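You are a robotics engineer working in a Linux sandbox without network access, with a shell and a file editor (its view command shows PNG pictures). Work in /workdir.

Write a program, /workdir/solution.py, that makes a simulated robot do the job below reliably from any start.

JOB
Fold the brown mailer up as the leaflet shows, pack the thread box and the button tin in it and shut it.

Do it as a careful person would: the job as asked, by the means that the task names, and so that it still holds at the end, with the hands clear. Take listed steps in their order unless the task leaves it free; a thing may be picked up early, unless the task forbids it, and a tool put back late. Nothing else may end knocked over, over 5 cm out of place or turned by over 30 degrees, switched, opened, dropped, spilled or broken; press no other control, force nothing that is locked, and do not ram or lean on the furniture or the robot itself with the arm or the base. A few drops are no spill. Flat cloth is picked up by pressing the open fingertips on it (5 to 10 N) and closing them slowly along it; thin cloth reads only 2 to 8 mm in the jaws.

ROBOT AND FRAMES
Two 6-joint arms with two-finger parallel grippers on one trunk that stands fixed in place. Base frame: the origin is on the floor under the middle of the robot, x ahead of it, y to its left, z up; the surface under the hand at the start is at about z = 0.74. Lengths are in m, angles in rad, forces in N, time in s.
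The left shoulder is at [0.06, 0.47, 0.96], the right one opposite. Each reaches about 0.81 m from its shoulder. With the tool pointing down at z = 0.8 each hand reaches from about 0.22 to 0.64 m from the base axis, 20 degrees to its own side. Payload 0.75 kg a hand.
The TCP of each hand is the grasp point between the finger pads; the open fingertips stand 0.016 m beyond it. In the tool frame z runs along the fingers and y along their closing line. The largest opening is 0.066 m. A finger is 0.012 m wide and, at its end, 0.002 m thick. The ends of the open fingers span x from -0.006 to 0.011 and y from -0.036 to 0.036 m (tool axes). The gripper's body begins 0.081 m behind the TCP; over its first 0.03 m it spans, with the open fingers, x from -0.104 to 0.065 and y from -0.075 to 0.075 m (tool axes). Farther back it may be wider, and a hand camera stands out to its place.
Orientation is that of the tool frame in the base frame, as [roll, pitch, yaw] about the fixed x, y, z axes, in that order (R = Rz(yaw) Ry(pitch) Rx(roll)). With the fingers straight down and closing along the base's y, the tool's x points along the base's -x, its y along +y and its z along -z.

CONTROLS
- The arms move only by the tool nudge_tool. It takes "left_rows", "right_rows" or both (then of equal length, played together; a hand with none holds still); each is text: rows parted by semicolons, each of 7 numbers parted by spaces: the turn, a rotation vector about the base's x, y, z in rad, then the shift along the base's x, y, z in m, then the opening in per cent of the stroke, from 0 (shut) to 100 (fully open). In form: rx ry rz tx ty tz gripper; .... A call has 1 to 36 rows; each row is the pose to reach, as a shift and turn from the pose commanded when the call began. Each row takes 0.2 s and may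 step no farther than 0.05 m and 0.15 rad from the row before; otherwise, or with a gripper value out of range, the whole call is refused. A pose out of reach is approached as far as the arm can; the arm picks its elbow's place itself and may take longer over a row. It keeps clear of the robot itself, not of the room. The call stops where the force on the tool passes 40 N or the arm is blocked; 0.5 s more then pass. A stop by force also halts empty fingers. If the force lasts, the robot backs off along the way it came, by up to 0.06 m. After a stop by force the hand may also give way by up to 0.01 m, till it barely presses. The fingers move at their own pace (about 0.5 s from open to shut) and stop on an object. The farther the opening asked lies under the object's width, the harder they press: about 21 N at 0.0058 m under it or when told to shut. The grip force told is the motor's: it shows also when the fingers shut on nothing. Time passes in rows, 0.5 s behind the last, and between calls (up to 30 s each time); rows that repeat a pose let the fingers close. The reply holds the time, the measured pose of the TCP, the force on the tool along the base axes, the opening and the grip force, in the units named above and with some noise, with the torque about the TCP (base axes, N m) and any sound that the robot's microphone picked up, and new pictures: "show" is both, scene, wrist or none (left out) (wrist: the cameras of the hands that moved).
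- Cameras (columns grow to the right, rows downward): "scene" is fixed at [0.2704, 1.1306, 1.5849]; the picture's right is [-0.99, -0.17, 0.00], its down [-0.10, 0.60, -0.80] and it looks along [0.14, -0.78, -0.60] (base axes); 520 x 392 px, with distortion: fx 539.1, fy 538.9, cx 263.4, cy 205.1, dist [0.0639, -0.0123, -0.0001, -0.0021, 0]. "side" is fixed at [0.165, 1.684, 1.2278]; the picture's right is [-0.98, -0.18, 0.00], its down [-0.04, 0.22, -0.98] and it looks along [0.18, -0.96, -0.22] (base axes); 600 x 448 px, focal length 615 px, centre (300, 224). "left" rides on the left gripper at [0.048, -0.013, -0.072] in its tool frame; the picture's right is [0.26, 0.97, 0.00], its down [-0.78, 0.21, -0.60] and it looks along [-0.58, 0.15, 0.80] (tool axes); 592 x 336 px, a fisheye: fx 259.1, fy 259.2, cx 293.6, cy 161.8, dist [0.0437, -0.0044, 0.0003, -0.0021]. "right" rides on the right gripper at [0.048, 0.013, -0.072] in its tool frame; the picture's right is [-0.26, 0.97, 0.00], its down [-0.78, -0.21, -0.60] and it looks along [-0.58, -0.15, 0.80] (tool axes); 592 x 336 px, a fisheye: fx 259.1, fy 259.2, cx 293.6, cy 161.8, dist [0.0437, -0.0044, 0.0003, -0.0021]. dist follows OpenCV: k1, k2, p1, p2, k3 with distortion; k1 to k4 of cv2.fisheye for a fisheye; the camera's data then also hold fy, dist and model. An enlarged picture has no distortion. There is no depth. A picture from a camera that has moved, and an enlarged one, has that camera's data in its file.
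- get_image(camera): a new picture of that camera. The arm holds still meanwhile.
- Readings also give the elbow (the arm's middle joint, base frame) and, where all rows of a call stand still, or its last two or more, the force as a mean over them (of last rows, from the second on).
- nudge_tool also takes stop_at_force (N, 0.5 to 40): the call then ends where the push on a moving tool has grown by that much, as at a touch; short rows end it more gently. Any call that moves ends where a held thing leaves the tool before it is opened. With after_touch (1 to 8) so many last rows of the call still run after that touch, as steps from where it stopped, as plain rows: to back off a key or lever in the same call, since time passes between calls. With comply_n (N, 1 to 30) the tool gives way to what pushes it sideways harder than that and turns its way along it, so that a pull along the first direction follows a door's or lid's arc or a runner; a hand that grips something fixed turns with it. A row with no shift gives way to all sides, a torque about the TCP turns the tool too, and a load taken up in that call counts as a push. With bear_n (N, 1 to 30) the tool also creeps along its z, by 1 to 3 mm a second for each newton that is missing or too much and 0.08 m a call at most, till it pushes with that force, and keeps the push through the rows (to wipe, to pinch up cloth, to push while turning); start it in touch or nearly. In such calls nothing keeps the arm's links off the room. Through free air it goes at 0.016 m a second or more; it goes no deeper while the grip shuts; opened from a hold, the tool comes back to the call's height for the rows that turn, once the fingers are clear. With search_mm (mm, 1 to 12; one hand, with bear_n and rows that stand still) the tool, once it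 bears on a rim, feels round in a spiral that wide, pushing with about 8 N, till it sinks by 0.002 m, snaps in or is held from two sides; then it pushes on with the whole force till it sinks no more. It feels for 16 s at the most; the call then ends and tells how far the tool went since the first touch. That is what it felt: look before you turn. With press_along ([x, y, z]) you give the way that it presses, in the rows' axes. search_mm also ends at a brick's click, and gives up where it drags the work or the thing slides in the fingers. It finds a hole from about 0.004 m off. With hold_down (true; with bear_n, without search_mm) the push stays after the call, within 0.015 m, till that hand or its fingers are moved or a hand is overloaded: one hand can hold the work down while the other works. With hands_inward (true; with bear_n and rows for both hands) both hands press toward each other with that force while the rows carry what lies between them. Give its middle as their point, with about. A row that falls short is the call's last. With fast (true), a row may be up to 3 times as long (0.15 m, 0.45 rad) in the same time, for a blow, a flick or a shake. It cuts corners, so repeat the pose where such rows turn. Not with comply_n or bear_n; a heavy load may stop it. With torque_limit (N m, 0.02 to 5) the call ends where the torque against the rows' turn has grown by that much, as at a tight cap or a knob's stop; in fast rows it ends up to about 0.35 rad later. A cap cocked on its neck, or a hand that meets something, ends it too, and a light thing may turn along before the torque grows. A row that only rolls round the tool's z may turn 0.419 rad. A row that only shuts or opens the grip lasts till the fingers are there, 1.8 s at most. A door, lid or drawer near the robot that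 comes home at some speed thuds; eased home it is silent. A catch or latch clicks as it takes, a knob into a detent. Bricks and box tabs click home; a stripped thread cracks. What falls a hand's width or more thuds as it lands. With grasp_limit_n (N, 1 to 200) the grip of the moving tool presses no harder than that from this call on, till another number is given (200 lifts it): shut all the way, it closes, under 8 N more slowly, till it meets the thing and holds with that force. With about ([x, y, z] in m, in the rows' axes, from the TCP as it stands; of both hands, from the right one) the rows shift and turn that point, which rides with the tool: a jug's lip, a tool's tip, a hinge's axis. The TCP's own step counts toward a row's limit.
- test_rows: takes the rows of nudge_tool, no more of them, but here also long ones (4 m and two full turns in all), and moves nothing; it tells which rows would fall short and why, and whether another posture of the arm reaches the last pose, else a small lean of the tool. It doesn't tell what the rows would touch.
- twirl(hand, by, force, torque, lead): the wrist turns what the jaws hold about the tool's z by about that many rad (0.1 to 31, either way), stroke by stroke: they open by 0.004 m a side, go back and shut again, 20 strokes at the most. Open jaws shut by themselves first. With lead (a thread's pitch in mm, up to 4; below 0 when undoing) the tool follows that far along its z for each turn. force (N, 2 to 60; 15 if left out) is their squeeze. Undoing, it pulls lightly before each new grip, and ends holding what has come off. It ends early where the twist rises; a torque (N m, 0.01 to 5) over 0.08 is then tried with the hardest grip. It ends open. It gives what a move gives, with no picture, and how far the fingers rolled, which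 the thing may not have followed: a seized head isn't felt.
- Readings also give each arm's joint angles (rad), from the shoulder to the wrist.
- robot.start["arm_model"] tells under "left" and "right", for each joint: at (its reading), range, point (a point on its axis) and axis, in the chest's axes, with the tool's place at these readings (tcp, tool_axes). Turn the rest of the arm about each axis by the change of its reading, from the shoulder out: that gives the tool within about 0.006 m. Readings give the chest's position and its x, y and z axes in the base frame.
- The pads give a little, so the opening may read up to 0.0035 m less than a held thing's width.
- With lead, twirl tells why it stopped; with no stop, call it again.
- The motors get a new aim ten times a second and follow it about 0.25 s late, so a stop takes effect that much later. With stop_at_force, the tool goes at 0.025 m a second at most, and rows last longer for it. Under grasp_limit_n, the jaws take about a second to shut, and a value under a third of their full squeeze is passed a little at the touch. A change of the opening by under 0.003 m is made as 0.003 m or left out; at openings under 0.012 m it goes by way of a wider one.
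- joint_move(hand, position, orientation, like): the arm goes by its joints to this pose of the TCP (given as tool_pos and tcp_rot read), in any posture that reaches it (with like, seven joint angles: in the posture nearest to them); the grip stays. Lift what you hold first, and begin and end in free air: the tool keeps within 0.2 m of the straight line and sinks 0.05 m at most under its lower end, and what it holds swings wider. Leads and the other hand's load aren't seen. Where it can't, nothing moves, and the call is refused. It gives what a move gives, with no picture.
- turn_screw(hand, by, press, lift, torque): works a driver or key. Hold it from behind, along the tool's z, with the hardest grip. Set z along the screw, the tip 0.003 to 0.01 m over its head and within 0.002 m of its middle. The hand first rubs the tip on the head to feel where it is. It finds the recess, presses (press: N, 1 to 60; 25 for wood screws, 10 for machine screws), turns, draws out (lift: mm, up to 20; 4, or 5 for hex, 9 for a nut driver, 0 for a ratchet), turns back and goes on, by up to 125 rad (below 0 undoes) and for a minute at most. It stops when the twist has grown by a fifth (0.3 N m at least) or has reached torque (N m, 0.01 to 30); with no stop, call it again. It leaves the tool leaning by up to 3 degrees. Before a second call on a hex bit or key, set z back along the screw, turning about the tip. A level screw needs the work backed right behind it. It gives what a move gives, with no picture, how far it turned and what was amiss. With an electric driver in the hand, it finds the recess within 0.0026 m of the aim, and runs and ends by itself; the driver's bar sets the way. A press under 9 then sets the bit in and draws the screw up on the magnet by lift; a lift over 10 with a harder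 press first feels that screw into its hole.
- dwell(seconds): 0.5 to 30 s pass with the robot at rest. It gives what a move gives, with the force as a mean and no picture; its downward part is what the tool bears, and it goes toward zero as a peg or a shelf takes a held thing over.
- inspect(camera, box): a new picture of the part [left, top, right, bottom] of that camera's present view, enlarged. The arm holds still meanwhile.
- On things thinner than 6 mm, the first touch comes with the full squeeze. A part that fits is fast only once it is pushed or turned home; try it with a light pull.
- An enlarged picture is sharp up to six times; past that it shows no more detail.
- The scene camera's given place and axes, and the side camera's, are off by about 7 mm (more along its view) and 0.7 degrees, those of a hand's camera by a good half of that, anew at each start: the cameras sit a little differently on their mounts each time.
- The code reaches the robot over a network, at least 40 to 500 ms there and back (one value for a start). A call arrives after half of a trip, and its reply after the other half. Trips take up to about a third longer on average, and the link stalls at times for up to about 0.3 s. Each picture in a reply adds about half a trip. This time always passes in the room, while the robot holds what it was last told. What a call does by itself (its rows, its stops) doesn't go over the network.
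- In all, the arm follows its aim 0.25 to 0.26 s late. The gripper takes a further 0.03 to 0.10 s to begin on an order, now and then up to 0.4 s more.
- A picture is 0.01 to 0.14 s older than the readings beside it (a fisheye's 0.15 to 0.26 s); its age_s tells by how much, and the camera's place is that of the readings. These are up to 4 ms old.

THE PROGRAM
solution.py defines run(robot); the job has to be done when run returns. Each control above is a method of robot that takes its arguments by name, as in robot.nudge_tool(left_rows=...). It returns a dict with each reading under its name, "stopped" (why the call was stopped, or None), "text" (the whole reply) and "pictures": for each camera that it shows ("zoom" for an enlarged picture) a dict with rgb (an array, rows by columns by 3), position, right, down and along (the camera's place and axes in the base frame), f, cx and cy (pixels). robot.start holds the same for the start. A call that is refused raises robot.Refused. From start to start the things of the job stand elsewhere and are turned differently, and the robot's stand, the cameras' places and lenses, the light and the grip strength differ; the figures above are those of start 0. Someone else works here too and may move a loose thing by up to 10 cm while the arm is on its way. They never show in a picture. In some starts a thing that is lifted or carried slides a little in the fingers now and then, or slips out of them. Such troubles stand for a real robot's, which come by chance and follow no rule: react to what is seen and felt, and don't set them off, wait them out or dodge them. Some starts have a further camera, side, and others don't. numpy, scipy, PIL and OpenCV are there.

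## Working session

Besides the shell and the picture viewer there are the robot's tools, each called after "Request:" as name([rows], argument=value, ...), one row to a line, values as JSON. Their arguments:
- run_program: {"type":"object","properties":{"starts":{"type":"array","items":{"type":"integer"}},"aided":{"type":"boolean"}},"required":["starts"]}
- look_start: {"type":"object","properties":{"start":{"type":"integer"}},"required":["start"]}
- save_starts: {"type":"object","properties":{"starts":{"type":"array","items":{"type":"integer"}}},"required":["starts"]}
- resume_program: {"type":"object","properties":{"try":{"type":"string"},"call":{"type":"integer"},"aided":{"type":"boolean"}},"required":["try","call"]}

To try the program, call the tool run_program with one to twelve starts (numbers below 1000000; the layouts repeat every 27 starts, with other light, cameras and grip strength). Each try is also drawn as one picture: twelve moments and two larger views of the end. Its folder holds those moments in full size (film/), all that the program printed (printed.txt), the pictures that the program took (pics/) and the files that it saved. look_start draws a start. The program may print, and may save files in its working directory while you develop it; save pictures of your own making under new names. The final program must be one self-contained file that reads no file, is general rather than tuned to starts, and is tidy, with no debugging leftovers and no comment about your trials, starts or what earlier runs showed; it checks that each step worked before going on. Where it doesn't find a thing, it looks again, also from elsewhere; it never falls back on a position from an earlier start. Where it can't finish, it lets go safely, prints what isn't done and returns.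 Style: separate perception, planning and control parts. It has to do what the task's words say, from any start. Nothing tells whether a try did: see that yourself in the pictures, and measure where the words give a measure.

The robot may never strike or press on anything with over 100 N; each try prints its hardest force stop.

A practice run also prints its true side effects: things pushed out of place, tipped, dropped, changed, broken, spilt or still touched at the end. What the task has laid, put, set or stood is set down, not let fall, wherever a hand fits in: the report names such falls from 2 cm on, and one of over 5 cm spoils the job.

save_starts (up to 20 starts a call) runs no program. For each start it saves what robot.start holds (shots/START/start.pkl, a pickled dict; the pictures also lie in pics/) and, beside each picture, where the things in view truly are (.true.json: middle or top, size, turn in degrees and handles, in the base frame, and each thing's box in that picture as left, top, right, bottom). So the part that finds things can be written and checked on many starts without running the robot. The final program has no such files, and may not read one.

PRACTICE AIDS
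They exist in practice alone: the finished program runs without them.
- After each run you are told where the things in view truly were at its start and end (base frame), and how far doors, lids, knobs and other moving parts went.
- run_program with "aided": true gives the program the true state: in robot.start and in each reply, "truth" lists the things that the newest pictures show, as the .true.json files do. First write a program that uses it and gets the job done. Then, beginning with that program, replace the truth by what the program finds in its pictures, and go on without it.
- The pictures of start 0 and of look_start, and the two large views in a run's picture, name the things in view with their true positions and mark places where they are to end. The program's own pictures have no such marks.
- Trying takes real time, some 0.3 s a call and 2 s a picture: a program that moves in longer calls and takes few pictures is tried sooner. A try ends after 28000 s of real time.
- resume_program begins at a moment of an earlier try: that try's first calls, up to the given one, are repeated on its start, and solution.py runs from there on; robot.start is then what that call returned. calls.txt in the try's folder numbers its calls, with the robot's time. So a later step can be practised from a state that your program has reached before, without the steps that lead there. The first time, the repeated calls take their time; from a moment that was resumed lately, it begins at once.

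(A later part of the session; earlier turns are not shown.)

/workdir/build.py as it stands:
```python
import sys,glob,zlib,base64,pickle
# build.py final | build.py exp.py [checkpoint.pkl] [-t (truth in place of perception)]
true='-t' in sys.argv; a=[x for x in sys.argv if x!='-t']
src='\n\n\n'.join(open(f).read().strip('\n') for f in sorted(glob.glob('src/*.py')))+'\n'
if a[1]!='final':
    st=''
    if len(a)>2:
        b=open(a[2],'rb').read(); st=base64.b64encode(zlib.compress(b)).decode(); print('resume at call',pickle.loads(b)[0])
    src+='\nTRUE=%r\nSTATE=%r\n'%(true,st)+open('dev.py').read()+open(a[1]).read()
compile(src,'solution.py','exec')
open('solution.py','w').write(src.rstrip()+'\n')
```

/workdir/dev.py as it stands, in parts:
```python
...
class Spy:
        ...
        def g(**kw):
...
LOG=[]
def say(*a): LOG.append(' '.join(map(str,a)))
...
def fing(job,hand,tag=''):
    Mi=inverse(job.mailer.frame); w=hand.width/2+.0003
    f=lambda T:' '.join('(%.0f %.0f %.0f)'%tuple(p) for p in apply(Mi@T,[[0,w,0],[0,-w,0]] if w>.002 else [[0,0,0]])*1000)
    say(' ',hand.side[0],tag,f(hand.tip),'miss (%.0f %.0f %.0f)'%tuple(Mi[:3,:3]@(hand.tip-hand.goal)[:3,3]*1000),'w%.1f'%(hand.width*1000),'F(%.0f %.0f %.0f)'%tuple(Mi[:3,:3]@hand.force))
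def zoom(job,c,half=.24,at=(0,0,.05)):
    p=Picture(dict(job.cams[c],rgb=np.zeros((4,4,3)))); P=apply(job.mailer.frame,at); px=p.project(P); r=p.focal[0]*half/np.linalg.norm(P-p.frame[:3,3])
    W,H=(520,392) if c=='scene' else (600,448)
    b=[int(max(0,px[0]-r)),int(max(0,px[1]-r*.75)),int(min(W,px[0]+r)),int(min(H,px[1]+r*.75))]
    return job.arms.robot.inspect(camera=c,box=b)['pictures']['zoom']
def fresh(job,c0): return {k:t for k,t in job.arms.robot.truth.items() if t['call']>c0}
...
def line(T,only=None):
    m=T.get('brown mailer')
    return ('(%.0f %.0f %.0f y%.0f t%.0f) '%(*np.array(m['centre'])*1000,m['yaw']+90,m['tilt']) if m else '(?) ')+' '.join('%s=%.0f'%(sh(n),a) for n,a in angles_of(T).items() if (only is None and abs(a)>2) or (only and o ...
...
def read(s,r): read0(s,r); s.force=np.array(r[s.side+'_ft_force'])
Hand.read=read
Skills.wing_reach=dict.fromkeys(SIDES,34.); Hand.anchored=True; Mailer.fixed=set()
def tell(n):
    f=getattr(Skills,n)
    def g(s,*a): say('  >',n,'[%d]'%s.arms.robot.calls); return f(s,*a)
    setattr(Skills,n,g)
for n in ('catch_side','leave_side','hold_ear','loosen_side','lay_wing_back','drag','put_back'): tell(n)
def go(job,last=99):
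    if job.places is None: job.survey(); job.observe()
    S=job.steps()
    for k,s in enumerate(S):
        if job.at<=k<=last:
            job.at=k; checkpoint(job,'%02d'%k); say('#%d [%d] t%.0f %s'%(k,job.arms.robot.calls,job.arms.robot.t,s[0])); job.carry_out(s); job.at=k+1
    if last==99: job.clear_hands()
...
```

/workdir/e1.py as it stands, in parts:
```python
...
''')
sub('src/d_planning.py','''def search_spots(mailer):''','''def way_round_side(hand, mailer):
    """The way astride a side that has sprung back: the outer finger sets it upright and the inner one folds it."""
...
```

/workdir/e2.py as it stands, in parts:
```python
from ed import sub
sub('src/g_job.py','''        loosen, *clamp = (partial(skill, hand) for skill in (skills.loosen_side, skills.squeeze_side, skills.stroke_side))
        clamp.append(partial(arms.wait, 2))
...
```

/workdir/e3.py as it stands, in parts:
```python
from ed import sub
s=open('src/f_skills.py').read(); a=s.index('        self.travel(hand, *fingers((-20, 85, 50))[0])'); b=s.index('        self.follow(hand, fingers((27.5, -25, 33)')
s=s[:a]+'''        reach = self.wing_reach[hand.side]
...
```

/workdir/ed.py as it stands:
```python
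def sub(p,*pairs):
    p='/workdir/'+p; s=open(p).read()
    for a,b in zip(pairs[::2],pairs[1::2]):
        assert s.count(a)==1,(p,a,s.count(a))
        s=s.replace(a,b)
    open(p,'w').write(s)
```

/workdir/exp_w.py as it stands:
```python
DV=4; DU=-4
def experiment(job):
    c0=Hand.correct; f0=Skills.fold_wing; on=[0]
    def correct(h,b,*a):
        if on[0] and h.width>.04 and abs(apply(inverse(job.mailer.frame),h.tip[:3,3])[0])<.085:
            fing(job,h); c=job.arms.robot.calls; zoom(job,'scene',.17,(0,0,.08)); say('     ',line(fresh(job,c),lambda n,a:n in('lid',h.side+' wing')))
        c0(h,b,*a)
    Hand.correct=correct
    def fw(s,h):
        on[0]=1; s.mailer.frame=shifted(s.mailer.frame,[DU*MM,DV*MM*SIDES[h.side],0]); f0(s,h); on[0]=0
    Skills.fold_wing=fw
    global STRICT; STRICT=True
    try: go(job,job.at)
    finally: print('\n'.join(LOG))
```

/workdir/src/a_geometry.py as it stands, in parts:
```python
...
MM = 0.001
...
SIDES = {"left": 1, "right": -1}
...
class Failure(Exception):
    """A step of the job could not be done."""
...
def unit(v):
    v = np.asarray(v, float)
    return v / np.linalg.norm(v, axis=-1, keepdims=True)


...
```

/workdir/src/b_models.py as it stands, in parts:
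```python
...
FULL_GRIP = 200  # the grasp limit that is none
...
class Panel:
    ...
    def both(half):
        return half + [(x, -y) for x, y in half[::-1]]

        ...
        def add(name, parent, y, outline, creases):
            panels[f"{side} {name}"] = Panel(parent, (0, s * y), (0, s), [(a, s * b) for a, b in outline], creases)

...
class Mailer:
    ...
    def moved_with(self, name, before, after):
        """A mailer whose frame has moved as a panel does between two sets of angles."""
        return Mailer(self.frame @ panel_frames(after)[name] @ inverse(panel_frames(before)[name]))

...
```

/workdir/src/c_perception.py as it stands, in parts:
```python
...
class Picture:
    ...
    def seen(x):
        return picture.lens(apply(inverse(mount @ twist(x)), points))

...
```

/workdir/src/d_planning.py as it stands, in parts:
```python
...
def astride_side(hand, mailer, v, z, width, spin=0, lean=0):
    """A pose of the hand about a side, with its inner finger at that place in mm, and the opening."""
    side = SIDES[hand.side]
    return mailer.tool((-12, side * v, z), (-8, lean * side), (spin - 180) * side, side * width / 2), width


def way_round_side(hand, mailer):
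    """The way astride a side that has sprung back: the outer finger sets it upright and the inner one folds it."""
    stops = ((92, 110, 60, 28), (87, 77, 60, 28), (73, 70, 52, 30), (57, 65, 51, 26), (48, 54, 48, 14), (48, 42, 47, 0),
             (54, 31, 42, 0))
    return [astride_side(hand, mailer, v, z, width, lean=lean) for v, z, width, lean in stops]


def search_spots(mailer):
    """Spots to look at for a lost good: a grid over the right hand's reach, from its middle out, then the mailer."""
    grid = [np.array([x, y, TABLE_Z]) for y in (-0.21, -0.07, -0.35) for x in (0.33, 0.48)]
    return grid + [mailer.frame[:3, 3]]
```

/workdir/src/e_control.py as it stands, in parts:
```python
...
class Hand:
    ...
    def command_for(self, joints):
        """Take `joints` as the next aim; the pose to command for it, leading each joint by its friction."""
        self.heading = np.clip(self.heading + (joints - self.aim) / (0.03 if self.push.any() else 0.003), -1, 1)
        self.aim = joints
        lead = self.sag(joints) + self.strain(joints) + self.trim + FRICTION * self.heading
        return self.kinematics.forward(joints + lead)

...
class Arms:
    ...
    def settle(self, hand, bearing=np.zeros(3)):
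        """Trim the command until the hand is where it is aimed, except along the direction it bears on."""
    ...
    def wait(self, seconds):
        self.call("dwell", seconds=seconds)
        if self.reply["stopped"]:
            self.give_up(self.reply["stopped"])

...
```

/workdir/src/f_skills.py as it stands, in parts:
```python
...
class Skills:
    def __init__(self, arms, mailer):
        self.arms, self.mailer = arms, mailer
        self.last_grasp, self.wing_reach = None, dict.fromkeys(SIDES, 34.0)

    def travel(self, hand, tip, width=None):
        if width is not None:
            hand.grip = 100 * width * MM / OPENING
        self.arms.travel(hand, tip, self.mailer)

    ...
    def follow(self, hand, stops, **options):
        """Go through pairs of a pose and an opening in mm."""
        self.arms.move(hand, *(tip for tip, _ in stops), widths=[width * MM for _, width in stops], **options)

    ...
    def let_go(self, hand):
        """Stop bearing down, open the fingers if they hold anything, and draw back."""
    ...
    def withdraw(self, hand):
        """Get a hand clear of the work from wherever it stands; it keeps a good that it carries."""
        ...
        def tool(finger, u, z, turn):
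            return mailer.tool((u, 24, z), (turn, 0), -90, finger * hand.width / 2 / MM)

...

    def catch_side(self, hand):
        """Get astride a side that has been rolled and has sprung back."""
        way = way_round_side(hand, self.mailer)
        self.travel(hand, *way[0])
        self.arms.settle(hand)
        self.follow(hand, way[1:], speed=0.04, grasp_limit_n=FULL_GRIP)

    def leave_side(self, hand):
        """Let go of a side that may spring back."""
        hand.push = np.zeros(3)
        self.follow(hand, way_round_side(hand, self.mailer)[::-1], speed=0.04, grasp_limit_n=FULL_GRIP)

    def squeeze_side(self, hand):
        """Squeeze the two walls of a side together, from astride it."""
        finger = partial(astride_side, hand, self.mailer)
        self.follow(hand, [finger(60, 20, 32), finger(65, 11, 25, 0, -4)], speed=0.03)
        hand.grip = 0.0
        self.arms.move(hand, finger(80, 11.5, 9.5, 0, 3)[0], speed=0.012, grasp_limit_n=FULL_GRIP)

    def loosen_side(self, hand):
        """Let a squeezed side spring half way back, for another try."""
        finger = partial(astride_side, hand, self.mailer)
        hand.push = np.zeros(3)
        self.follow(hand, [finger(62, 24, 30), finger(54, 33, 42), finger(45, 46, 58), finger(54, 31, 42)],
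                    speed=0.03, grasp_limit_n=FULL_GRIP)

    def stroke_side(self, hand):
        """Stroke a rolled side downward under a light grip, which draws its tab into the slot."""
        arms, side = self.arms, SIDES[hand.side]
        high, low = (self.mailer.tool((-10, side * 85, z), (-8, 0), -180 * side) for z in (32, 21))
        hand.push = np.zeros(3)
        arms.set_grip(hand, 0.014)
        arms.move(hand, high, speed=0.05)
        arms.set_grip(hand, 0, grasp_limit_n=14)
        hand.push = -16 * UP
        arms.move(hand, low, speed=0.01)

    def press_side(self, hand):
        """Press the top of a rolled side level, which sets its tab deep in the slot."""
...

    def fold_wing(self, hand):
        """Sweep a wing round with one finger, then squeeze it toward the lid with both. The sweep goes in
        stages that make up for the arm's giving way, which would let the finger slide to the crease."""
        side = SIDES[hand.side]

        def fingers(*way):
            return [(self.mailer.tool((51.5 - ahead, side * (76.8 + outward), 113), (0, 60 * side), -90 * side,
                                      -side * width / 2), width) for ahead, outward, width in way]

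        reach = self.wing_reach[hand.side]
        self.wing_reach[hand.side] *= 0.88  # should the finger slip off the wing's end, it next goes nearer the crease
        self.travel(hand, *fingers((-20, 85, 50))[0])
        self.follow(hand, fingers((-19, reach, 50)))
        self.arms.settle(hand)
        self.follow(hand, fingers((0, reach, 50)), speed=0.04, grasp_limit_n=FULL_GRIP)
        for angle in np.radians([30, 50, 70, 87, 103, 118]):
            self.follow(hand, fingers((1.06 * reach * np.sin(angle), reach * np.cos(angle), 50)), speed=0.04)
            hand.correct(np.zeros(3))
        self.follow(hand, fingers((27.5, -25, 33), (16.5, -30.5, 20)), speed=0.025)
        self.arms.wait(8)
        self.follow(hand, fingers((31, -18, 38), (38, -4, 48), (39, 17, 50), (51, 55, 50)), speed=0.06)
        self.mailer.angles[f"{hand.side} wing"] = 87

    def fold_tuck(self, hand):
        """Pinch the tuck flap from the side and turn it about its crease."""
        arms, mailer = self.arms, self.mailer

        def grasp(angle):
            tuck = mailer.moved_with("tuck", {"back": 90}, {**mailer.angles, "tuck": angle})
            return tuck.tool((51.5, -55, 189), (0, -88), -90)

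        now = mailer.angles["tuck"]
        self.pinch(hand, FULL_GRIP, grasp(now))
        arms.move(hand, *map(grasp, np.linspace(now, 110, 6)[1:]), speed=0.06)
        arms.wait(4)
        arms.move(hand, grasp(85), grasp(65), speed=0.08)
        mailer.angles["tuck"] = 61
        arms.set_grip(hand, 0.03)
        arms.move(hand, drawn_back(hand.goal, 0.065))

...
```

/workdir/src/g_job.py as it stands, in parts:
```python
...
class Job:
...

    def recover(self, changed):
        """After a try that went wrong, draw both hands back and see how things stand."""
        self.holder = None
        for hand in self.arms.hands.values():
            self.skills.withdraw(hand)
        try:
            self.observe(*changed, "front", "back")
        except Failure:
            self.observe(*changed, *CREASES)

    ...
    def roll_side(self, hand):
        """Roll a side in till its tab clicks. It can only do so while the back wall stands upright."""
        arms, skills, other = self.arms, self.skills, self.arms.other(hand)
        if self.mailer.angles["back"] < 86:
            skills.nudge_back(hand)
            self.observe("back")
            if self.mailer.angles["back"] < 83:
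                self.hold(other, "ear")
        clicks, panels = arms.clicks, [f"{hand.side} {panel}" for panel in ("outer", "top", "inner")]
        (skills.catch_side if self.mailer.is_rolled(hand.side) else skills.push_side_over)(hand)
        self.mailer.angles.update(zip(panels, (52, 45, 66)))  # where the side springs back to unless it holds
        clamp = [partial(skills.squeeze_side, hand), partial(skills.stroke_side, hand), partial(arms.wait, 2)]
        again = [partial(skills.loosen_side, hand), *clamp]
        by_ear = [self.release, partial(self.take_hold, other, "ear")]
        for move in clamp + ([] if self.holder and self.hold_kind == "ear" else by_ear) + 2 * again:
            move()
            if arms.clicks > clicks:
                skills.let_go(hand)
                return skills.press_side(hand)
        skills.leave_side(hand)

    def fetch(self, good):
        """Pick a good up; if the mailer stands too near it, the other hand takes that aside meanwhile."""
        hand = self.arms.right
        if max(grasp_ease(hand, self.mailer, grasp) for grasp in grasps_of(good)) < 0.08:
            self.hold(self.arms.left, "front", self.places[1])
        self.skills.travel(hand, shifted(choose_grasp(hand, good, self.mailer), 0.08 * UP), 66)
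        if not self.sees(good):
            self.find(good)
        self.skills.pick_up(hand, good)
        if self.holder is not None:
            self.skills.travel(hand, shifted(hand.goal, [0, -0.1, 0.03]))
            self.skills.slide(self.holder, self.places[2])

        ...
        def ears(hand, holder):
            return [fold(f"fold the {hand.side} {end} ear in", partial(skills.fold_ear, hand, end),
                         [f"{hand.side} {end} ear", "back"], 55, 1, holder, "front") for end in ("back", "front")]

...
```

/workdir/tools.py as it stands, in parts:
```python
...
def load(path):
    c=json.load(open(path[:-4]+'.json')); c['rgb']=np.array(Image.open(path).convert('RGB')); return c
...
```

```bash
cd /workdir && cat > e4.py <<'EOF'
from ed import sub
sub('src/f_skills.py','''        reach = self.wing_reach[hand.side]
        self.wing_reach[hand.side] *= 0.88  # should the finger slip off the wing's end, it next goes nearer the crease
''','''        reach, gap = np.array([34, 20]) * max(0.7, 0.88 ** self.wing_tries[hand.side])
        self.wing_tries[hand.side] += 1  # each further try keeps nearer the crease and squeezes farther
''','self.wing_reach = None, dict.fromkeys(SIDES, 34.0)','self.wing_tries = None, dict.fromkeys(SIDES, 0)','(16.5, -30.5, 20)','(gap - 3.5, -30.5, gap)')
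sub('dev.py',"Skills.wing_reach=dict.fromkeys(SIDES,34.)","Skills.wing_tries=dict.fromkeys(SIDES,0)")
EOF
python3 e4.py; python3 lint.py; sed -i 's/^DV=.*/DV=-11; DU=4/' exp_w.py; python3 build.py exp_w.py runs/076_start116/ck_17.pkl
```

```text
unused [('run', 2104), ('hold_flat', 1351), ('hold_floor', 1354), ('hold_front', 1357), ('hold_side', 1362), ('hold_ear', 1367)]
triple blank []
resume at call 442
```

Request:
resume_program(try="076_start116", call=442, aided=true)

```text
start 116: the program ran to its end; ended at 902 s after 29 calls; force stops 0; side effects: none; picture: runs/081_start116/film.png
truly, at the start (base frame, m): brown mailer middle [0.404, 0.17, 0.741], turned -85.0 degrees; thread box middle [0.561, -0.13, 0.753], turned -106.0 degrees; brown mailer inside top [0.408, 0.171, 0.743], turned -85.0 degrees; button tin middle [0.478, -0.113, 0.752], turned -92.0 degrees; brown mailer front wall middle [0.324, 0.163, 0.741], turned to 0.0 degrees (shut 90.0, open 0.0); brown mailer back wall middle [0.485, 0.178, 0.741], turned to -0.0 degrees (shut 90.0, open 0.0); brown mailer left outer wall middle [0.393, 0.288, 0.741], turned to -0.0 degrees (shut 90.0, open 0.0); brown mailer left front ear middle [0.315, 0.27, 0.741], turned to -0.0 degrees (shut 90.0, open 0.0); brown mailer right outer wall middle [0.415, 0.053, 0.741], turned to -0.0 degrees (shut 90.0, open 0.0); brown mailer right front ear middle [0.335, 0.056, 0.741], turned to -0.0 degrees (shut 90.0, open 0.0); brown mailer left back ear middle [0.473, 0.285, 0.741], turned to 0.0 degrees (shut 90.0, open 0.0); brown mailer left wall top middle [0.39, 0.32, 0.741], turned to -0.0 degrees (shut 90.0, open 0.0); brown mailer right back ear middle [0.493, 0.071, 0.741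], turned to 0.0 degrees (shut 90.0, open 0.0); brown mailer right wall top middle [0.418, 0.02, 0.741], turned to -0.0 degrees (shut 90.0, open 0.0); brown mailer right inner wall middle [0.421, -0.012, 0.741], turned to -0.0 degrees (shut 90.0, open 0.0); brown mailer left inner wall middle [0.387, 0.352, 0.741], turned to -0.0 degrees (shut 90.0, open 0.0)
truly, at the end (base frame, m): brown mailer middle [0.365, 0.069, 0.741], turned -102.0 degrees; thread box middle [0.38, 0.109, 0.752], turned 161.0 degrees; brown mailer inside top [0.369, 0.068, 0.743], turned -102.0 degrees; button tin middle [0.368, 0.044, 0.751], turned -161.0 degrees; brown mailer right lid wing middle [0.378, -0.034, 0.848], turned to 8.3 degrees (shut 90.0, open 0.0); brown mailer left lid wing middle [0.396, 0.142, 0.843], turned to 88.2 degrees (shut 90.0, open 0.0); brown mailer right wall top middle [0.348, -0.014, 0.801], turned to 87.2 degrees (shut 90.0, open 0.0); brown mailer tuck flap middle [0.362, 0.07, 0.902], turned to 60.2 degrees (shut 90.0, open 0.0); brown mailer left wall top middle [0.382, 0.153, 0.8], turned to 93.4 degrees (shut 90.0, open 0.0); brown mailer right outer wall middle [0.347, -0.018, 0.771], turned to 89.5 degrees (shut 90.0, open 0.0); brown mailer lid middle [0.401, 0.062, 0.848], turned to 15.1 degrees (shut 90.0, open 0.0); brown mailer right inner wall middle [0.349, -0.011, 0.772], turned to 92.1 degrees (shut 90.0, open 0.0); brown mailer right front ear middle [0.319, -0.008, 0.77], turned to 89.4 degrees (shut 90.0, open 0.0); brown mailer left outer wall middle [0.383, 0.156, 0.771], turned to 89.5 degrees (shut 90.0, open 0.0); brown mailer left inner wall middle [0.382, 0.149, 0.771], turned to 85.9 degrees (shut 90.0, open 0.0); brown mailer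 left back ear middle [0.41, 0.147, 0.769], turned to 89.5 degrees (shut 90.0, open 0.0)
truly, parts that move: brown mailer front wall turns from 90 (shut) to 0 (open) degrees: 0 at the start, 0 to 89.6 on the way, 89.6 at the end; brown mailer back wall turns from 90 (shut) to 0 (open) degrees: -0 at the start, -0 to 91.3 on the way, 91.1 at the end; brown mailer left outer wall turns from 90 (shut) to 0 (open) degrees: -0 at the start, -0 to 90.4 on the way, 89.5 at the end; brown mailer left front ear turns from 90 (shut) to 0 (open) degrees: -0 at the start, -0 to 90 on the way, 89.5 at the end; brown mailer right outer wall turns from 90 (shut) to 0 (open) degrees: -0 at the start, -0 to 89.6 on the way, 89.5 at the end; brown mailer right front ear turns from 90 (shut) to 0 (open) degrees: -0 at the start, -0 to 89.4 on the way, 89.4 at the end; brown mailer left back ear turns from 90 (shut) to 0 (open) degrees: 0 at the start, 0 to 89.9 on the way, 89.5 at the end; brown mailer left wall top turns from 90 (shut) to 0 (open) degrees: -0 at the start, -0 to 95.2 on the way, 93.4 at the end
#17 [442] t858 fold the right wing in
  r  (39 -113 107) (89 -114 107) miss (5 -8 -6) w49.7 F(13 4 -6)
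      (387 71 742 y4 t0) RW=10
  r  (27 -103 111) (77 -103 111) miss (3 -5 -2) w49.6 F(13 4 -6)
      (387 71 744 y4 t1) lid=7 RW=22
  r  (27 -96 113) (77 -97 113) miss (9 -8 0) w49.4 F(7 -3 -6)
      (387 71 744 y4 t2) lid=10 RW=21
  r  (28 -85 119) (78 -86 120) miss (12 -7 6) w49.3 F(-5 -12 4)
      (387 71 746 y4 t3) lid=12 RW=21
  r  (20 -70 116) (70 -70 117) miss (3 -1 3) w49.4 F(-4 -11 6)
      (385 71 745 y3 t2) lid=25 RW=14
  r  (18 -59 114) (68 -59 114) miss (-1 2 0) w49.4 F(-5 -11 4)
      (385 71 744 y3 t2) lid=28 RW=13
 O[467] q0.56 (349 71 y-11) d(-16 2 1)  lid=4/15 tuck=65/60 LT=84/93 LI=96/86 RW=89/8
 O[471] q0.92 (358 69 y-12) d(-7 -0 0)  lid=12/15 LT=84/93 LI=96/86 RW=9/8
 RECOVER[471] it did not hold
step 17 FAILURE RuntimeError strict experiment:2264 go:2244 carry_out:2091 recover:2226
```

```bash
cd /workdir && cat > e5.py <<'EOF'
from ed import sub
s=open('src/f_skills.py').read(); a=s.index('    def fold_wing(self, hand):'); b=s.index('    def fold_tuck(')
s=s[:a]+'''    def fold_wing(self, hand):
        """Sweep a wing round with one finger, then squeeze it toward the lid with both. Too far out the finger slips
        off, and too near the crease it only bends the lid; so it goes in stages that make up for the arm's give."""
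        side, lid = SIDES[hand.side], self.mailer.moved_with("lid", {"back": 90}, self.mailer.angles)
        scale = np.clip(self.wing_scale[hand.side], 0.7, 1.2)
        self.wing_scale[hand.side] = 0.88 * scale  # for another try

        def fingers(*way):
            return [(lid.tool((51.5 - ahead, side * (76.8 + outward), 113), (0, 60 * side), -90 * side,
                              -side * width / 2), width) for ahead, outward, width in way]

        self.travel(hand, *fingers((-20, 85, 50))[0])
        self.follow(hand, fingers((-19, 38 * scale, 50)))
        self.arms.settle(hand)
        self.follow(hand, fingers((0, 38 * scale, 50)), speed=0.04, grasp_limit_n=FULL_GRIP)
        for k, (ahead, outward) in enumerate(((21, 34), (31, 26), (38, 15), (40, 3), (39, -8), (36, -18))):
            hand.push = -1.5 * lid.frame[:3, :3] @ unit(np.array([outward, side * ahead, 0]))
            self.follow(hand, fingers((ahead * scale, outward * scale, 40 * scale + 12)), speed=0.04)
            if k and (hand.goal - hand.tip)[:3, 3] @ unit(hand.push) > 10 * MM:
                self.wing_scale[hand.side] = 1.12 * scale
                raise Failure(f"the {hand.side} wing does not give way")
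            hand.correct(np.zeros(3))
        hand.push, gap = np.zeros(3), 20 * min(scale, 1)
        self.follow(hand, fingers((27.5, -25, 33), (gap - 3.5, -30.5, gap)), speed=0.025)
        self.arms.wait(8)
        self.follow(hand, fingers((31, -18, 38), (38, -4, 48), (39, 17, 50), (51, 55, 50)), speed=0.06)
        self.mailer.angles[f"{hand.side} wing"] = 87

'''+s[b:]
open('src/f_skills.py','w').write(s)
sub('src/f_skills.py','self.wing_tries = None, dict.fromkeys(SIDES, 0)','self.wing_scale = None, dict.fromkeys(SIDES, 1.0)')
sub('src/e_control.py','''        self.heading = np.clip(self.heading + (joints - self.aim) / (0.03 if self.push.any() else 0.003), -1, 1)
''','''        slack = 0.03 if np.linalg.norm(self.push) > 3 else 0.003  # a loaded joint is slow to change its friction's sign
        self.heading = np.clip(self.heading + (joints - self.aim) / slack, -1, 1)
''')
sub('dev.py',"Skills.wing_tries=dict.fromkeys(SIDES,0)","Skills.wing_scale=dict.fromkeys(SIDES,1.)")
EOF
python3 e5.py; python3 lint.py; sed -i 's/^DV=.*/DV=-11; DU=4/; s/STRICT=True/STRICT=False/' exp_w.py; sed -i 's/on\[0\]=1; s.mailer.frame=shifted(s.mailer.frame,\[DU\*MM,DV\*MM\*SIDES\[h.side\],0\]); f0(s,h); on\[0\]=0/on[0]=1; s.mailer.frame=shifted(s.mailer.frame,[DU*MM,DV*MM*SIDES[h.side],0])\n        try: f0(s,h)\n        finally: on[0]=0/' exp_w.py; python3 build.py exp_w.py runs/076_start116/ck_17.pkl
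```

```text
unused [('run', 2110), ('hold_flat', 1352), ('hold_floor', 1355), ('hold_front', 1358), ('hold_side', 1363), ('hold_ear', 1368)]
triple blank []
resume at call 442
```

Request:
resume_program(try="076_start116", call=442, aided=true)

```text
start 116: the program ran to its end; ended at 939 s after 54 calls; force stops 0; side effects: none; picture: runs/082_start116/film.png
truly, at the start (base frame, m): brown mailer middle [0.404, 0.17, 0.741], turned -85.0 degrees; thread box middle [0.561, -0.13, 0.753], turned -106.0 degrees; brown mailer inside top [0.408, 0.171, 0.743], turned -85.0 degrees; button tin middle [0.478, -0.113, 0.752], turned -92.0 degrees; brown mailer front wall middle [0.324, 0.163, 0.741], turned to 0.0 degrees (shut 90.0, open 0.0); brown mailer back wall middle [0.485, 0.178, 0.741], turned to -0.0 degrees (shut 90.0, open 0.0); brown mailer left outer wall middle [0.393, 0.288, 0.741], turned to -0.0 degrees (shut 90.0, open 0.0); brown mailer left front ear middle [0.315, 0.27, 0.741], turned to -0.0 degrees (shut 90.0, open 0.0); brown mailer right outer wall middle [0.415, 0.053, 0.741], turned to -0.0 degrees (shut 90.0, open 0.0); brown mailer right front ear middle [0.335, 0.056, 0.741], turned to -0.0 degrees (shut 90.0, open 0.0); brown mailer left back ear middle [0.473, 0.285, 0.741], turned to 0.0 degrees (shut 90.0, open 0.0); brown mailer left wall top middle [0.39, 0.32, 0.741], turned to -0.0 degrees (shut 90.0, open 0.0); brown mailer right back ear middle [0.493, 0.071, 0.741], turned to 0.0 degrees (shut 90.0, open 0.0); brown mailer right wall top middle [0.418, 0.02, 0.741], turned to -0.0 degrees (shut 90.0, open 0.0); brown mailer right inner wall middle [0.421, -0.012, 0.741], turned to -0.0 degrees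 (shut 90.0, open 0.0); brown mailer left inner wall middle [0.387, 0.352, 0.741], turned to -0.0 degrees (shut 90.0, open 0.0)
truly, at the end (base frame, m): brown mailer middle [0.385, 0.08, 0.741], turned -89.0 degrees; thread box middle [0.391, 0.122, 0.752], turned 173.0 degrees; brown mailer inside top [0.389, 0.08, 0.743], turned -89.0 degrees; button tin middle [0.387, 0.054, 0.751], turned -152.0 degrees; brown mailer right lid wing middle [0.417, 0.005, 0.851], turned to 92.5 degrees (shut 90.0, open 0.0); brown mailer left lid wing middle [0.415, 0.158, 0.851], turned to 88.6 degrees (shut 90.0, open 0.0); brown mailer tuck flap middle [0.416, 0.081, 0.913], turned to 60.9 degrees (shut 90.0, open 0.0); brown mailer right wall top middle [0.386, -0.005, 0.801], turned to 84.9 degrees (shut 90.0, open 0.0); brown mailer lid middle [0.437, 0.081, 0.85], turned to -0.9 degrees (shut 90.0, open 0.0); brown mailer left wall top middle [0.384, 0.166, 0.8], turned to 93.6 degrees (shut 90.0, open 0.0); brown mailer right outer wall middle [0.386, -0.008, 0.771], turned to 89.5 degrees (shut 90.0, open 0.0); brown mailer right inner wall middle [0.386, -0.001, 0.772], turned to 94.4 degrees (shut 90.0, open 0.0); brown mailer right back ear middle [0.415, -0.004, 0.77], turned to 89.4 degrees (shut 90.0, open 0.0); brown mailer left outer wall middle [0.384, 0.169, 0.771], turned to 89.5 degrees (shut 90.0, open 0.0); brown mailer right front ear middle [0.357, -0.005, 0.77], turned to 89.4 degrees (shut 90.0, open 0.0); brown mailer left back ear middle [0.413, 0.166, 0.77], turned to 89.4 degrees (shut 90.0, open 0.0)
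truly, parts that move: brown mailer front wall turns from 90 (shut) to 0 (open) degrees: 0 at the start, 0 to 89.5 on the way, 89.4 at the end; brown mailer back wall turns from 90 (shut) to 0 (open) degrees: -0 at the start, -0 to 91.3 on the way, 90 at the end; brown mailer left outer wall turns from 90 (shut) to 0 (open) degrees: -0 at the start, -0 to 90.4 on the way, 89.5 at the end; brown mailer left front ear turns from 90 (shut) to 0 (open) degrees: -0 at the start, -0 to 90 on the way, 89.4 at the end; brown mailer right outer wall turns from 90 (shut) to 0 (open) degrees: -0 at the start, -0 to 89.6 on the way, 89.5 at the end; brown mailer right front ear turns from 90 (shut) to 0 (open) degrees: -0 at the start, -0 to 89.4 on the way, 89.4 at the end; brown mailer left back ear turns from 90 (shut) to 0 (open) degrees: 0 at the start, 0 to 89.9 on the way, 89.4 at the end; brown mailer left wall top turns from 90 (shut) to 0 (open) degrees: -0 at the start, -0 to 94.9 on the way, 93.6 at the end
#17 [442] t858 fold the right wing in
  r  (26 -111 106) (79 -111 105) miss (-4 -0 -8) w52.6 F(14 5 -7)
      (387 71 743 y4 t1) RW=19
  r  (25 -107 113) (78 -108 113) miss (5 -5 -0) w52.4 F(14 2 -7)
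      (386 71 744 y4 t2) RW=22
 RECOVER[451] the right wing does not give way fold_wing:2019 fw:2268 fold_wing:1730
 O[461] q0.84 (355 73 y-9) d(-8 1 -0)  front=90/? back=91/? LT=84/93 LI=96/86 RW=12/10
 O[471] q0.94 (377 82 y-0) d(-10 3 -0)  LT=84/94 LI=96/86
  r  (26 -119 106) (83 -118 107) miss (-0 -4 -7) w56.2 F(13 5 -7)
      (386 79 743 y-1 t1) RW=29
  r  (13 -105 111) (70 -105 113) miss (-1 1 -1) w56.4 F(11 5 -6)
      (386 79 744 y-1 t2) lid=6 RW=61
  r  (4 -88 118) (61 -88 120) miss (-3 6 6) w56.6 F(-4 -6 2)
      (386 79 744 y0 t2) lid=2 RW=91
  r  (3 -77 115) (60 -77 116) miss (-2 3 3) w56.6 F(-7 -9 3)
      (386 79 744 y0 t2) lid=0 RW=103
  r  (5 -67 112) (63 -67 113) miss (-0 1 -0) w56.8 F(-8 -9 3)
      (387 80 744 y0 t2) lid=-0 RW=116
  r  (13 -58 113) (70 -58 114) miss (4 -1 1) w56.8 F(-8 -9 3)
      (387 80 743 y0 t1) lid=-2 RW=129
 O[496] q0.97 (379 82 y1) d(-6 2 -0)  LT=84/94 RW=89/92
step 18 DONE
```

```bash
cd /workdir && cat > e6.py <<'EOF'
from ed import sub
s=open('src/g_job.py').read(); a=s.index('        for move in clamp +'); b=s.index('    def fetch(')
s=s[:a]+'''        try:
            for move in clamp + ([] if self.holder and self.hold_kind == "ear" else by_ear) + 2 * again:
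                move()
                if arms.clicks > clicks:
                    skills.let_go(hand)
                    return skills.press_side(hand)
        finally:
            if arms.clicks == clicks:
                skills.leave_side(hand)

'''+s[b:]
open('src/g_job.py','w').write(s)
sub('src/g_job.py','''        self.holder = None
        for hand in self.arms.hands.values():
            self.skills.withdraw(hand)
        try:
''','''        self.withdraw()
        try:
''','''    def recover(self, changed):''','''    def withdraw(self):
        """Draw both hands back, the one that holds the mailer last."""
        hands, self.holder = sorted(self.arms.hands.values(), key=lambda hand: hand is self.holder), None
        for hand in hands:
            self.skills.withdraw(hand)

    def recover(self, changed):''','''        for hand in self.arms.hands.values():
            with suppress(Failure):
                self.skills.withdraw(hand)
                if len''','''        self.withdraw()
        for hand in self.arms.hands.values():
            with suppress(Failure):
                if len''')
EOF
python3 e6.py; python3 lint.py
cat > exp_r.py <<'EOF'
def experiment(job):
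    f0=Skills.stroke_side; seen=set(); fo=Skills.follow; on=[0]
    def stroke(s,h):
        if h.side not in seen: seen.add(h.side); raise Failure('test')
        f0(s,h)
    Skills.stroke_side=stroke
    def shot(h):
        fing(job,h); c=job.arms.robot.calls; zoom(job,'scene',.13,(0,.07*SIDES[h.side],.05)); say('     ',line(fresh(job,c),lambda n,a:n=='back' or n.startswith(h.side) and 'wing' not in n))
    c0=Skills.catch_side
    def catch(s,h):
        s.follow=lambda hh,stops,**k:[(fo(s,hh,[x],**k),shot(hh)) for x in stops]
        try: c0(s,h)
        finally: del s.follow
    Skills.catch_side=catch
    try: go(job,11)
    finally: print('\n'.join(LOG))
EOF
python3 build.py exp_r.py runs/076_start119/ck_09.pkl
```

```text
unused [('run', 2117), ('hold_flat', 1352), ('hold_floor', 1355), ('hold_front', 1358), ('hold_side', 1363), ('hold_ear', 1368)]
triple blank []
resume at call 234
```

Request:
resume_program(try="076_start119", call=234, aided=true)

```text
start 119: the program ran to its end; ended at 1030 s after 270 calls; force stops 1, the hardest at 44 N; side effects: none; picture: runs/083_start119/film.png
truly, at the start (base frame, m): brown mailer middle [0.342, 0.087, 0.741], turned -76.0 degrees; thread box middle [0.528, -0.209, 0.753], turned -62.0 degrees; brown mailer inside top [0.346, 0.088, 0.743], turned -76.0 degrees; button tin middle [0.455, -0.254, 0.752], turned -48.0 degrees; brown mailer left outer wall middle [0.313, 0.201, 0.741], turned to -0.0 degrees (shut 90.0, open 0.0); brown mailer front wall middle [0.264, 0.067, 0.741], turned to 0.0 degrees (shut 90.0, open 0.0); brown mailer back wall middle [0.421, 0.107, 0.741], turned to -0.0 degrees (shut 90.0, open 0.0); brown mailer left front ear middle [0.238, 0.171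, 0.741], turned to -0.0 degrees (shut 90.0, open 0.0); brown mailer left back ear middle [0.393, 0.211, 0.741], turned to 0.0 degrees (shut 90.0, open 0.0); brown mailer left wall top middle [0.305, 0.233, 0.741], turned to -0.0 degrees (shut 90.0, open 0.0); brown mailer left inner wall middle [0.297, 0.264, 0.741], turned to -0.0 degrees (shut 90.0, open 0.0); brown mailer right outer wall middle [0.371, -0.027, 0.741], turned to -0.0 degrees (shut 90.0, open 0.0); brown mailer lid middle [0.498, 0.127, 0.741], turned to -0.0 degrees (shut 90.0, open 0.0); brown mailer left lid wing middle [0.473, 0.222, 0.741], turned to 0.0 degrees (shut 90.0, open 0.0); brown mailer right front ear middle [0.291, -0.037, 0.741], turned to -0.0 degrees (shut 90.0, open 0.0); brown mailer right back ear middle [0.446, 0.002, 0.741], turned to 0.0 degrees (shut 90.0, open 0.0)
truly, at the end (base frame, m): brown mailer middle [0.36, 0.081, 0.741], turned -93.0 degrees; thread box middle [0.528, -0.209, 0.753], turned -62.0 degrees; brown mailer inside top [0.364, 0.081, 0.743], turned -93.0 degrees; button tin middle [0.455, -0.254, 0.752], turned -48.0 degrees; brown mailer right lid wing middle [0.408, -0.02, 0.851], turned to 0.5 degrees (shut 90.0, open 0.0); brown mailer left lid wing middle [0.415, 0.177, 0.851], turned to 6.7 degrees (shut 90.0, open 0.0); brown mailer tuck flap middle [0.415, 0.078, 0.926], turned to -0.0 degrees (shut 90.0, open 0.0); brown mailer right wall top middle [0.356, -0.004, 0.801], turned to 80.9 degrees (shut 90.0, open 0.0); brown mailer left inner wall middle [0.365, 0.179, 0.802], turned to 60.4 degrees (shut 90.0, open 0.0); brown mailer lid middle [0.413, 0.078, 0.85], turned to -0.3 degrees (shut 90.0, open 0.0); brown mailer left wall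 top middle [0.366, 0.207, 0.79], turned to 52.1 degrees (shut 90.0, open 0.0); brown mailer right inner wall middle [0.356, 0.0, 0.773], turned to 98.3 degrees (shut 90.0, open 0.0); brown mailer right outer wall middle [0.356, -0.008, 0.771], turned to 89.6 degrees (shut 90.0, open 0.0); brown mailer right back ear middle [0.385, -0.006, 0.77], turned to 89.4 degrees (shut 90.0, open 0.0); brown mailer right front ear middle [0.326, -0.003, 0.77], turned to 89.4 degrees (shut 90.0, open 0.0); brown mailer left outer wall middle [0.365, 0.188, 0.764], turned to 49.5 degrees (shut 90.0, open 0.0)
truly, parts that move: brown mailer left outer wall turns from 90 (shut) to 0 (open) degrees: -0 at the start, -0 to 90.5 on the way, 49.5 at the end; brown mailer front wall turns from 90 (shut) to 0 (open) degrees: 0 at the start, 0 to 145.4 on the way, 88.9 at the end; brown mailer back wall turns from 90 (shut) to 0 (open) degrees: -0 at the start, -0 to 149.4 on the way, 89.2 at the end; brown mailer left front ear turns from 90 (shut) to 0 (open) degrees: -0 at the start, -20.2 to 163.4 on the way, 89.1 at the end; brown mailer left back ear turns from 90 (shut) to 0 (open) degrees: 0 at the start, -32.3 to 161.2 on the way, 89.1 at the end; brown mailer left wall top turns from 90 (shut) to 0 (open) degrees: -0 at the start, -0 to 98.3 on the way, 52.1 at the end; brown mailer left inner wall turns from 90 (shut) to 0 (open) degrees: -0 at the start, -0 to 112.4 on the way, 60.4 at the end; brown mailer right outer wall turns from 90 (shut) to 0 (open) degrees: -0 at the start, -0 to 91.2 on the way, 89.6 at the end
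] heard click
 O[348] q0.97 (355 99 y-0) d(0 -0 -0)  RO=90/? RT=84/81 RI=96/98 RFE=90/89
#10 [348] t738 raise the left side
 O[355] q0.97 (356 99 y-0) d(2 0 -0)  
 O[364] q0.90 (357 93 y-0) d(1 1 -0)  
  > lay_wing_back [364]
 O[382] q0.80 (359 90 y-0) d(1 1 -0)  LO=49/? LW=0/7
#11 [382] t799 roll the left side in
  [386] (left tool)
  [387] (left tool)
  > leave_side [390]
 RECOVER[393] a hand could not follow its way roll_side:2000 g:2249 leave_side:1613 give_up:1219
 O[403] q0.91 (360 88 y1) d(2 0 0)  front=88/? back=90/? LO=50/51 LI=66/60 LBE=96/89 LW=1/7
 O[412] q0.85 (358 89 y-0) d(1 -3 -0)  LW=1/7
  > catch_side [412]
  l  (-14 88 74) (-12 141 46) miss (-2 1 -3) w59.7 F(2 -1 5)
      (357 92 743 y0 t2) LO=51 LT=51 LI=60 LFE=89 LBE=89
  l  (-10 73 69) (-9 119 43) miss (2 0 -1) w51.7 F(-5 3 4)
      (357 92 743 y0 t2) LO=60 LT=51 LI=60 LFE=89 LBE=89
  l  (-11 58 65) (-10 105 41) miss (1 2 -1) w51.9 F(-4 6 3)
      (357 91 743 y0 t2) LO=76 LT=51 LI=60 LFE=89 LBE=89
 RECOVER[423] a hand could not follow its way roll_side:1987 catch:2276 g:2249 catch_side:1608 <lambda>:2275 give_up:1219
 O[436] q0.88 (358 91 y0) d(2 1 0)  front=89/? back=90/? LO=50/51 LBE=96/89 LW=1/7
 O[446] q0.86 (353 89 y1) d(-1 -4 0)  LW=1/7
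  > catch_side [446]
  l  (-11 86 77) (-9 139 48) miss (1 -1 -1) w59.8 F(-6 4 3)
      (354 93 743 y1 t2) LO=51 LT=52 LI=60 LFE=89 LBE=89
  l  (-4 79 74) (-2 125 47) miss (8 6 3) w52.4 F(-11 16 19)
      (355 90 741 y0 t0) LO=55 LT=52 LI=60 LFE=89 LBE=89
  l  (6 70 72) (7 117 47) miss (18 14 6) w52.9 F(-11 23 22)
      (359 82 741 y-2 t0) LO=55 LT=52 LI=60 LFE=89 LBE=89
 RECOVER[457] a hand could not follow its way roll_side:1987 catch:2276 g:2249 catch_side:1608 <lambda>:2275 give_up:1219
 O[470] q0.91 (360 83 y-1) d(1 0 -0)  front=88/? back=90/? LO=50/51 LW=2/7
 O[479] q0.89 (357 92 y0) d(2 -1 0)  
  > catch_side [479]
  l  (-12 88 75) (-10 142 47) miss (-0 2 -2) w60.0 F(2 -0 4)
      (355 93 743 y0 t1) LO=51 LT=52 LI=60 LFE=89 LBE=89
  l  (-4 77 71) (-3 123 45) miss (8 5 1) w52.4 F(-8 11 10)
      (356 88 741 y-1 t0) LO=52 LT=52 LI=60 LFE=89 LBE=89
  l  (5 70 69) (5 118 44) miss (17 14 3) w52.9 F(-9 20 19)
      (360 81 741 y-3 t0) LO=52 LT=52 LI=60 LFE=89 LBE=89
 RECOVER[491] a hand could not follow its way roll_side:1987 catch:2276 g:2249 catch_side:1608 <lambda>:2275 give_up:1219
 O[504] q0.90 (362 81 y-3) d(2 -0 0)  front=88/? back=90/? LO=48/50
step 11 FAILURE Failure a hand could not follow its way experiment:2279 go:2257 carry_out:2106
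```

```bash
cd /workdir && sed -n '1,/#10/p' runs/083_start119/say.txt | cut -c1-130; python3 - <<'EOF'
import pickle
log=pickle.load(open('runs/083_start119/log.pkl','rb'))
for e in log:
    t=e['r'].get('text','')
    if 'out of reach' in t: print(e['call'],t[:330].replace('\n',' '),e['r']['left_joint angles'],e['r']['right_joint angles']); 
EOF
```

```text
#9 [234] t508 roll the right side in
 O[238] q0.65 (358 98 y0) d(2 2 0)  RFE=73/83
 O[240] q0.68 (358 97 y0) d(2 1 0)  RFE=73/83
 O[242] q0.63 (358 97 y0) d(2 0 0)  RFE=73/83
 O[249] q0.95 (357 97 y0) d(1 0 0)  back=89/89 RFE=73/83
  > leave_side [254]
 RECOVER[255] test roll_side:1994 stroke:2268
 O[265] q0.97 (357 100 y0) d(2 1 -1)  front=87/? back=89/? RO=49/50 RT=45/51 RI=66/60 RFE=72/83
 O[273] q0.99 (354 94 y0) d(0 -0 0)  RI=66/60 RFE=72/83
  > catch_side [273]
  r  (-8 -137 53) (-10 -84 82) miss (2 3 4) w59.8 F(-4 -6 3)
      (354 95 742 y0 t0) back=86 RO=50 RT=51 RI=60 RFE=83 RBE=88
  r  (-6 -115 50) (-7 -70 77) miss (4 3 7) w51.9 F(-6 -9 8)
      (354 95 741 y0 t0) back=86 RO=61 RT=51 RI=60 RFE=85 RBE=88
  r  (-6 -98 57) (-7 -52 81) miss (4 5 15) w51.3 F(-6 -10 12)
      (354 95 741 y0 t0) back=86 RO=79 RT=51 RI=60 RFE=88 RBE=88
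  r  (-7 -89 57) (-7 -42 71) miss (5 6 16) w48.3 F(-5 -10 11)
      (354 95 741 y0 t0) back=86 RO=88 RT=51 RI=60 RFE=89 RBE=89
  r  (-7 -92 57) (-6 -43 58) miss (5 4 16) w48.6 F(-5 -12 11)
      (354 95 741 y0 t0) back=86 RO=85 RT=51 RI=60 RFE=89 RBE=89
  r  (-6 -87 57) (-6 -44 59) miss (6 10 27) w42.8 F(2 6 25)
      (354 95 741 y0 t0) back=86 RO=90 RT=51 RI=60 RFE=90 RBE=90
  [289] row 4 (right hand): the force on the tool passed its limit 
  > leave_side [291]
 RECOVER[292] stopped in row 4 (right hand): the force on the tool passed its limit at 44 N (the reading roll_side:1994 squeeze_si
 O[302] q0.96 (358 101 y1) d(0 1 -0)  front=87/? back=87/? RO=48/48 RT=45/51 RI=66/60 RFE=72/83
 O[311] q0.96 (356 95 y0) d(1 0 0)  RI=66/60 RFE=72/83
 O[318] q0.93 (355 96 y1) d(-0 1 1)  back=90/89 RI=66/60 RFE=72/83
  > catch_side [318]
  r  (-8 -138 50) (-10 -85 79) miss (1 2 2) w59.7 F(-5 -6 4)
      (355 96 742 y0 t0) back=89 RO=48 RT=51 RI=60 RFE=83 RBE=90
  r  (-6 -116 50) (-8 -71 77) miss (4 2 7) w51.7 F(-7 -11 8)
      (355 96 741 y0 t0) back=89 RO=61 RT=51 RI=60 RFE=85 RBE=90
  r  (-6 -98 56) (-7 -52 80) miss (5 5 14) w51.2 F(-5 -9 13)
      (355 96 741 y0 t0) back=89 RO=81 RT=51 RI=60 RFE=88 RBE=90
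  r  (-6 -89 57) (-7 -43 70) miss (5 6 16) w47.8 F(-5 -9 13)
      (355 96 741 y0 t0) back=89 RO=89 RT=51 RI=60 RFE=89 RBE=90
  r  (-9 -98 45) (-8 -49 45) miss (3 -2 3) w48.3 F(-7 -13 2)
      (355 96 742 y0 t0) back=89 RO=82 RT=57 RI=66 RFE=88 RBE=90
  r  (-10 -96 32) (-10 -54 32) miss (2 -0 1) w41.7 F(3 3 4)
      (355 96 742 y0 t0) back=89 RO=85 RT=59 RI=79 RFE=89 RBE=89
  [338] heard click
 O[348] q0.97 (355 99 y-0) d(0 -0 -0)  RO=90/? RT=84/81 RI=96/98 RFE=90/89
#10 [348] t738 raise the left side
391 t: 823.9 left_tool_pos: [0.3488, 0.1796, 0.8111] left_tcp_rot: [2.698, -0.114, 0.096] left_ft_force: [7.7, -5.7, -4.9] left_torque: [0.04, 0.22, -0.17] left_gripper_width: 0.0507 left_grip_force: 0.1 left_joint angles: [0.672, 0.311, 0.0, 2.169, 0.744, 0.356, -3.061] left_elbow: [0.176, 0.3779, 1.2269] left hand out of reach, ap [0.672, 0.311, 0.0, 2.169, 0.744, 0.356, -3.061] [0.991, 0.7, 0.0, 1.648, 1.347, 0.389, -1.759]
421 t: 877.6 left_tool_pos: [0.3495, 0.1811, 0.8099] left_tcp_rot: [2.669, -0.138, 0.073] left_ft_force: [-7.0, 6.5, 1.9] left_torque: [0.04, -0.24, 0.07] left_gripper_width: 0.0517 left_grip_force: 0.1 left_joint angles: [0.658, 0.311, 0.0, 2.194, 0.894, 0.335, 3.032] left_elbow: [0.1767, 0.379, 1.2271] left hand out of reach, appr [0.658, 0.311, 0.0, 2.194, 0.894, 0.335, 3.032] [1.0, 0.702, 0.0, 1.639, 1.333, 0.387, -1.73]
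426 t: 883.4 left_tool_pos: [0.3446, 0.1919, 0.8329] left_tcp_rot: [2.657, -0.154, 0.044] left_ft_force: [4.4, -4.2, -6.7] left_torque: [0.02, -0.23, 0.06] left_gripper_width: 0.0519 left_grip_force: 0.1 left_joint angles: [0.634, 0.222, 0.0, 2.234, 0.848, 0.379, 3.032] left_elbow: [0.1599, 0.3971, 1.2401] left hand out of reach, ap [0.634, 0.222, 0.0, 2.234, 0.848, 0.379, 3.032] [1.002, 0.7, 0.0, 1.639, 1.323, 0.382, -1.716]
455 t: 937.4 left_tool_pos: [0.3586, 0.1911, 0.8205] left_tcp_rot: [2.649, -0.157, 0.135] left_ft_force: [-12.1, 21.9, 24.3] left_torque: [0.84, 0.02, 0.2] left_gripper_width: 0.0503 left_grip_force: 1.7 left_joint angles: [0.63, 0.274, 0.0, 2.217, 0.92, 0.312, 3.03] left_elbow: [0.1722, 0.388, 1.2331] left hand out of reach, approa [0.63, 0.274, 0.0, 2.217, 0.92, 0.312, 3.03] [0.988, 0.703, 0.0, 1.646, 1.312, 0.396, -1.712]
460 t: 943.9 left_tool_pos: [0.3527, 0.2018, 0.8439] left_tcp_rot: [2.634, -0.182, 0.105] left_ft_force: [6.7, -4.8, -7.0] left_torque: [0.0, -0.25, 0.06] left_gripper_width: 0.0512 left_grip_force: 0.1 left_joint angles: [0.609, 0.18, 0.0, 2.258, 0.873, 0.351, 3.032] left_elbow: [0.152, 0.406, 1.2439] left hand out of reach, approa [0.609, 0.18, 0.0, 2.258, 0.873, 0.351, 3.032] [0.991, 0.702, 0.0, 1.648, 1.302, 0.391, -1.693]
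489 t: 1001.2 left_tool_pos: [0.3639, 0.1971, 0.815] left_tcp_rot: [2.664, -0.154, 0.131] left_ft_force: [-8.7, 19.3, 15.7] left_torque: [0.65, -0.01, 0.15] left_gripper_width: 0.0508 left_grip_force: 3.3 left_joint angles: [0.611, 0.291, 0.0, 2.206, 0.895, 0.323, 3.03] left_elbow: [0.1771, 0.3881, 1.2302] left hand out of reach, ap [0.611, 0.291, 0.0, 2.206, 0.895, 0.323, 3.03] [0.99, 0.705, 0.0, 1.651, 1.335, 0.387, -1.737]
494 t: 1007.8 left_tool_pos: [0.3581, 0.2066, 0.8392] left_tcp_rot: [2.653, -0.182, 0.091] left_ft_force: [6.9, -3.9, -6.6] left_torque: [-0.01, -0.27, 0.06] left_gripper_width: 0.0517 left_grip_force: 0.1 left_joint angles: [0.592, 0.199, 0.0, 2.244, 0.841, 0.361, 3.032] left_elbow: [0.1581, 0.405, 1.242] left hand out of reach, ap [0.592, 0.199, 0.0, 2.244, 0.841, 0.361, 3.032] [0.991, 0.703, 0.0, 1.653, 1.337, 0.38, -1.723]
```

```bash
cd /workdir && cat > e7.py <<'EOF'
from ed import sub
s=open('src/f_skills.py').read(); a=s.index('    def catch_side('); b=s.index('    def squeeze_side(')
s=s[:a]+'''    def catch_side(self, hand):
        """Get astride a side that has been rolled and has sprung back: the inner finger draws it over the ears."""
        finger = partial(astride_side, hand, self.mailer)
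        self.travel(hand, *finger(81, 110, 66))
        self.follow(hand, [finger(81, 80, 66)], grasp_limit_n=FULL_GRIP)
        self.arms.settle(hand)
        self.follow(hand, [finger(80, 58, 66), finger(60, 55, 66), finger(46, 50, 66), finger(45, 44, 58),
                           finger(54, 31, 42)], speed=0.025)

'''+s[b:]
a=s.index('    def loosen_side('); b=s.index('    def stroke_side(')
s=s[:a]+'''    def loosen_side(self, hand, leave=False):
        """Let a squeezed side spring half way back, and get astride it for another try or else leave it."""
        hand.push = np.zeros(3)
        onward = [(47, 58, 66), (70, 85, 66), (70, 110, 66)] if leave else [(54, 31, 42)]
        way = [astride_side(hand, self.mailer, *stop) for stop in ((62, 24, 30), (54, 33, 42), (45, 46, 58), *onward)]
        self.follow(hand, way, speed=0.03, grasp_limit_n=FULL_GRIP)

'''+s[b:]
open('src/f_skills.py','w').write(s)
s=open('src/d_planning.py').read(); a=s.index('def way_round_side'); b=s.index('def search_spots'); open('src/d_planning.py','w').write(s[:a]+s[b:])
sub('src/g_job.py','skills.leave_side(hand)','skills.loosen_side(hand, leave=True)')
sub('dev.py',"'leave_side',","","def g(s,*a): say('  >',n,'[%d]'%s.arms.robot.calls); return f(s,*a)","def g(s,*a,**k): say('  >',n,'[%d]'%s.arms.robot.calls); return f(s,*a,**k)")
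EOF
python3 e7.py; python3 lint.py; sed -i "s/print('\\\\n'.join(LOG))/pass/" exp_r.py; tail -2 exp_r.py; python3 build.py exp_r.py runs/076_start119/ck_09.pkl
```

```text
unused [('run', 2107), ('hold_flat', 1345), ('hold_floor', 1348), ('hold_front', 1351), ('hold_side', 1356), ('hold_ear', 1361)]
triple blank []
    try: go(job,11)
    finally: pass
resume at call 234
```

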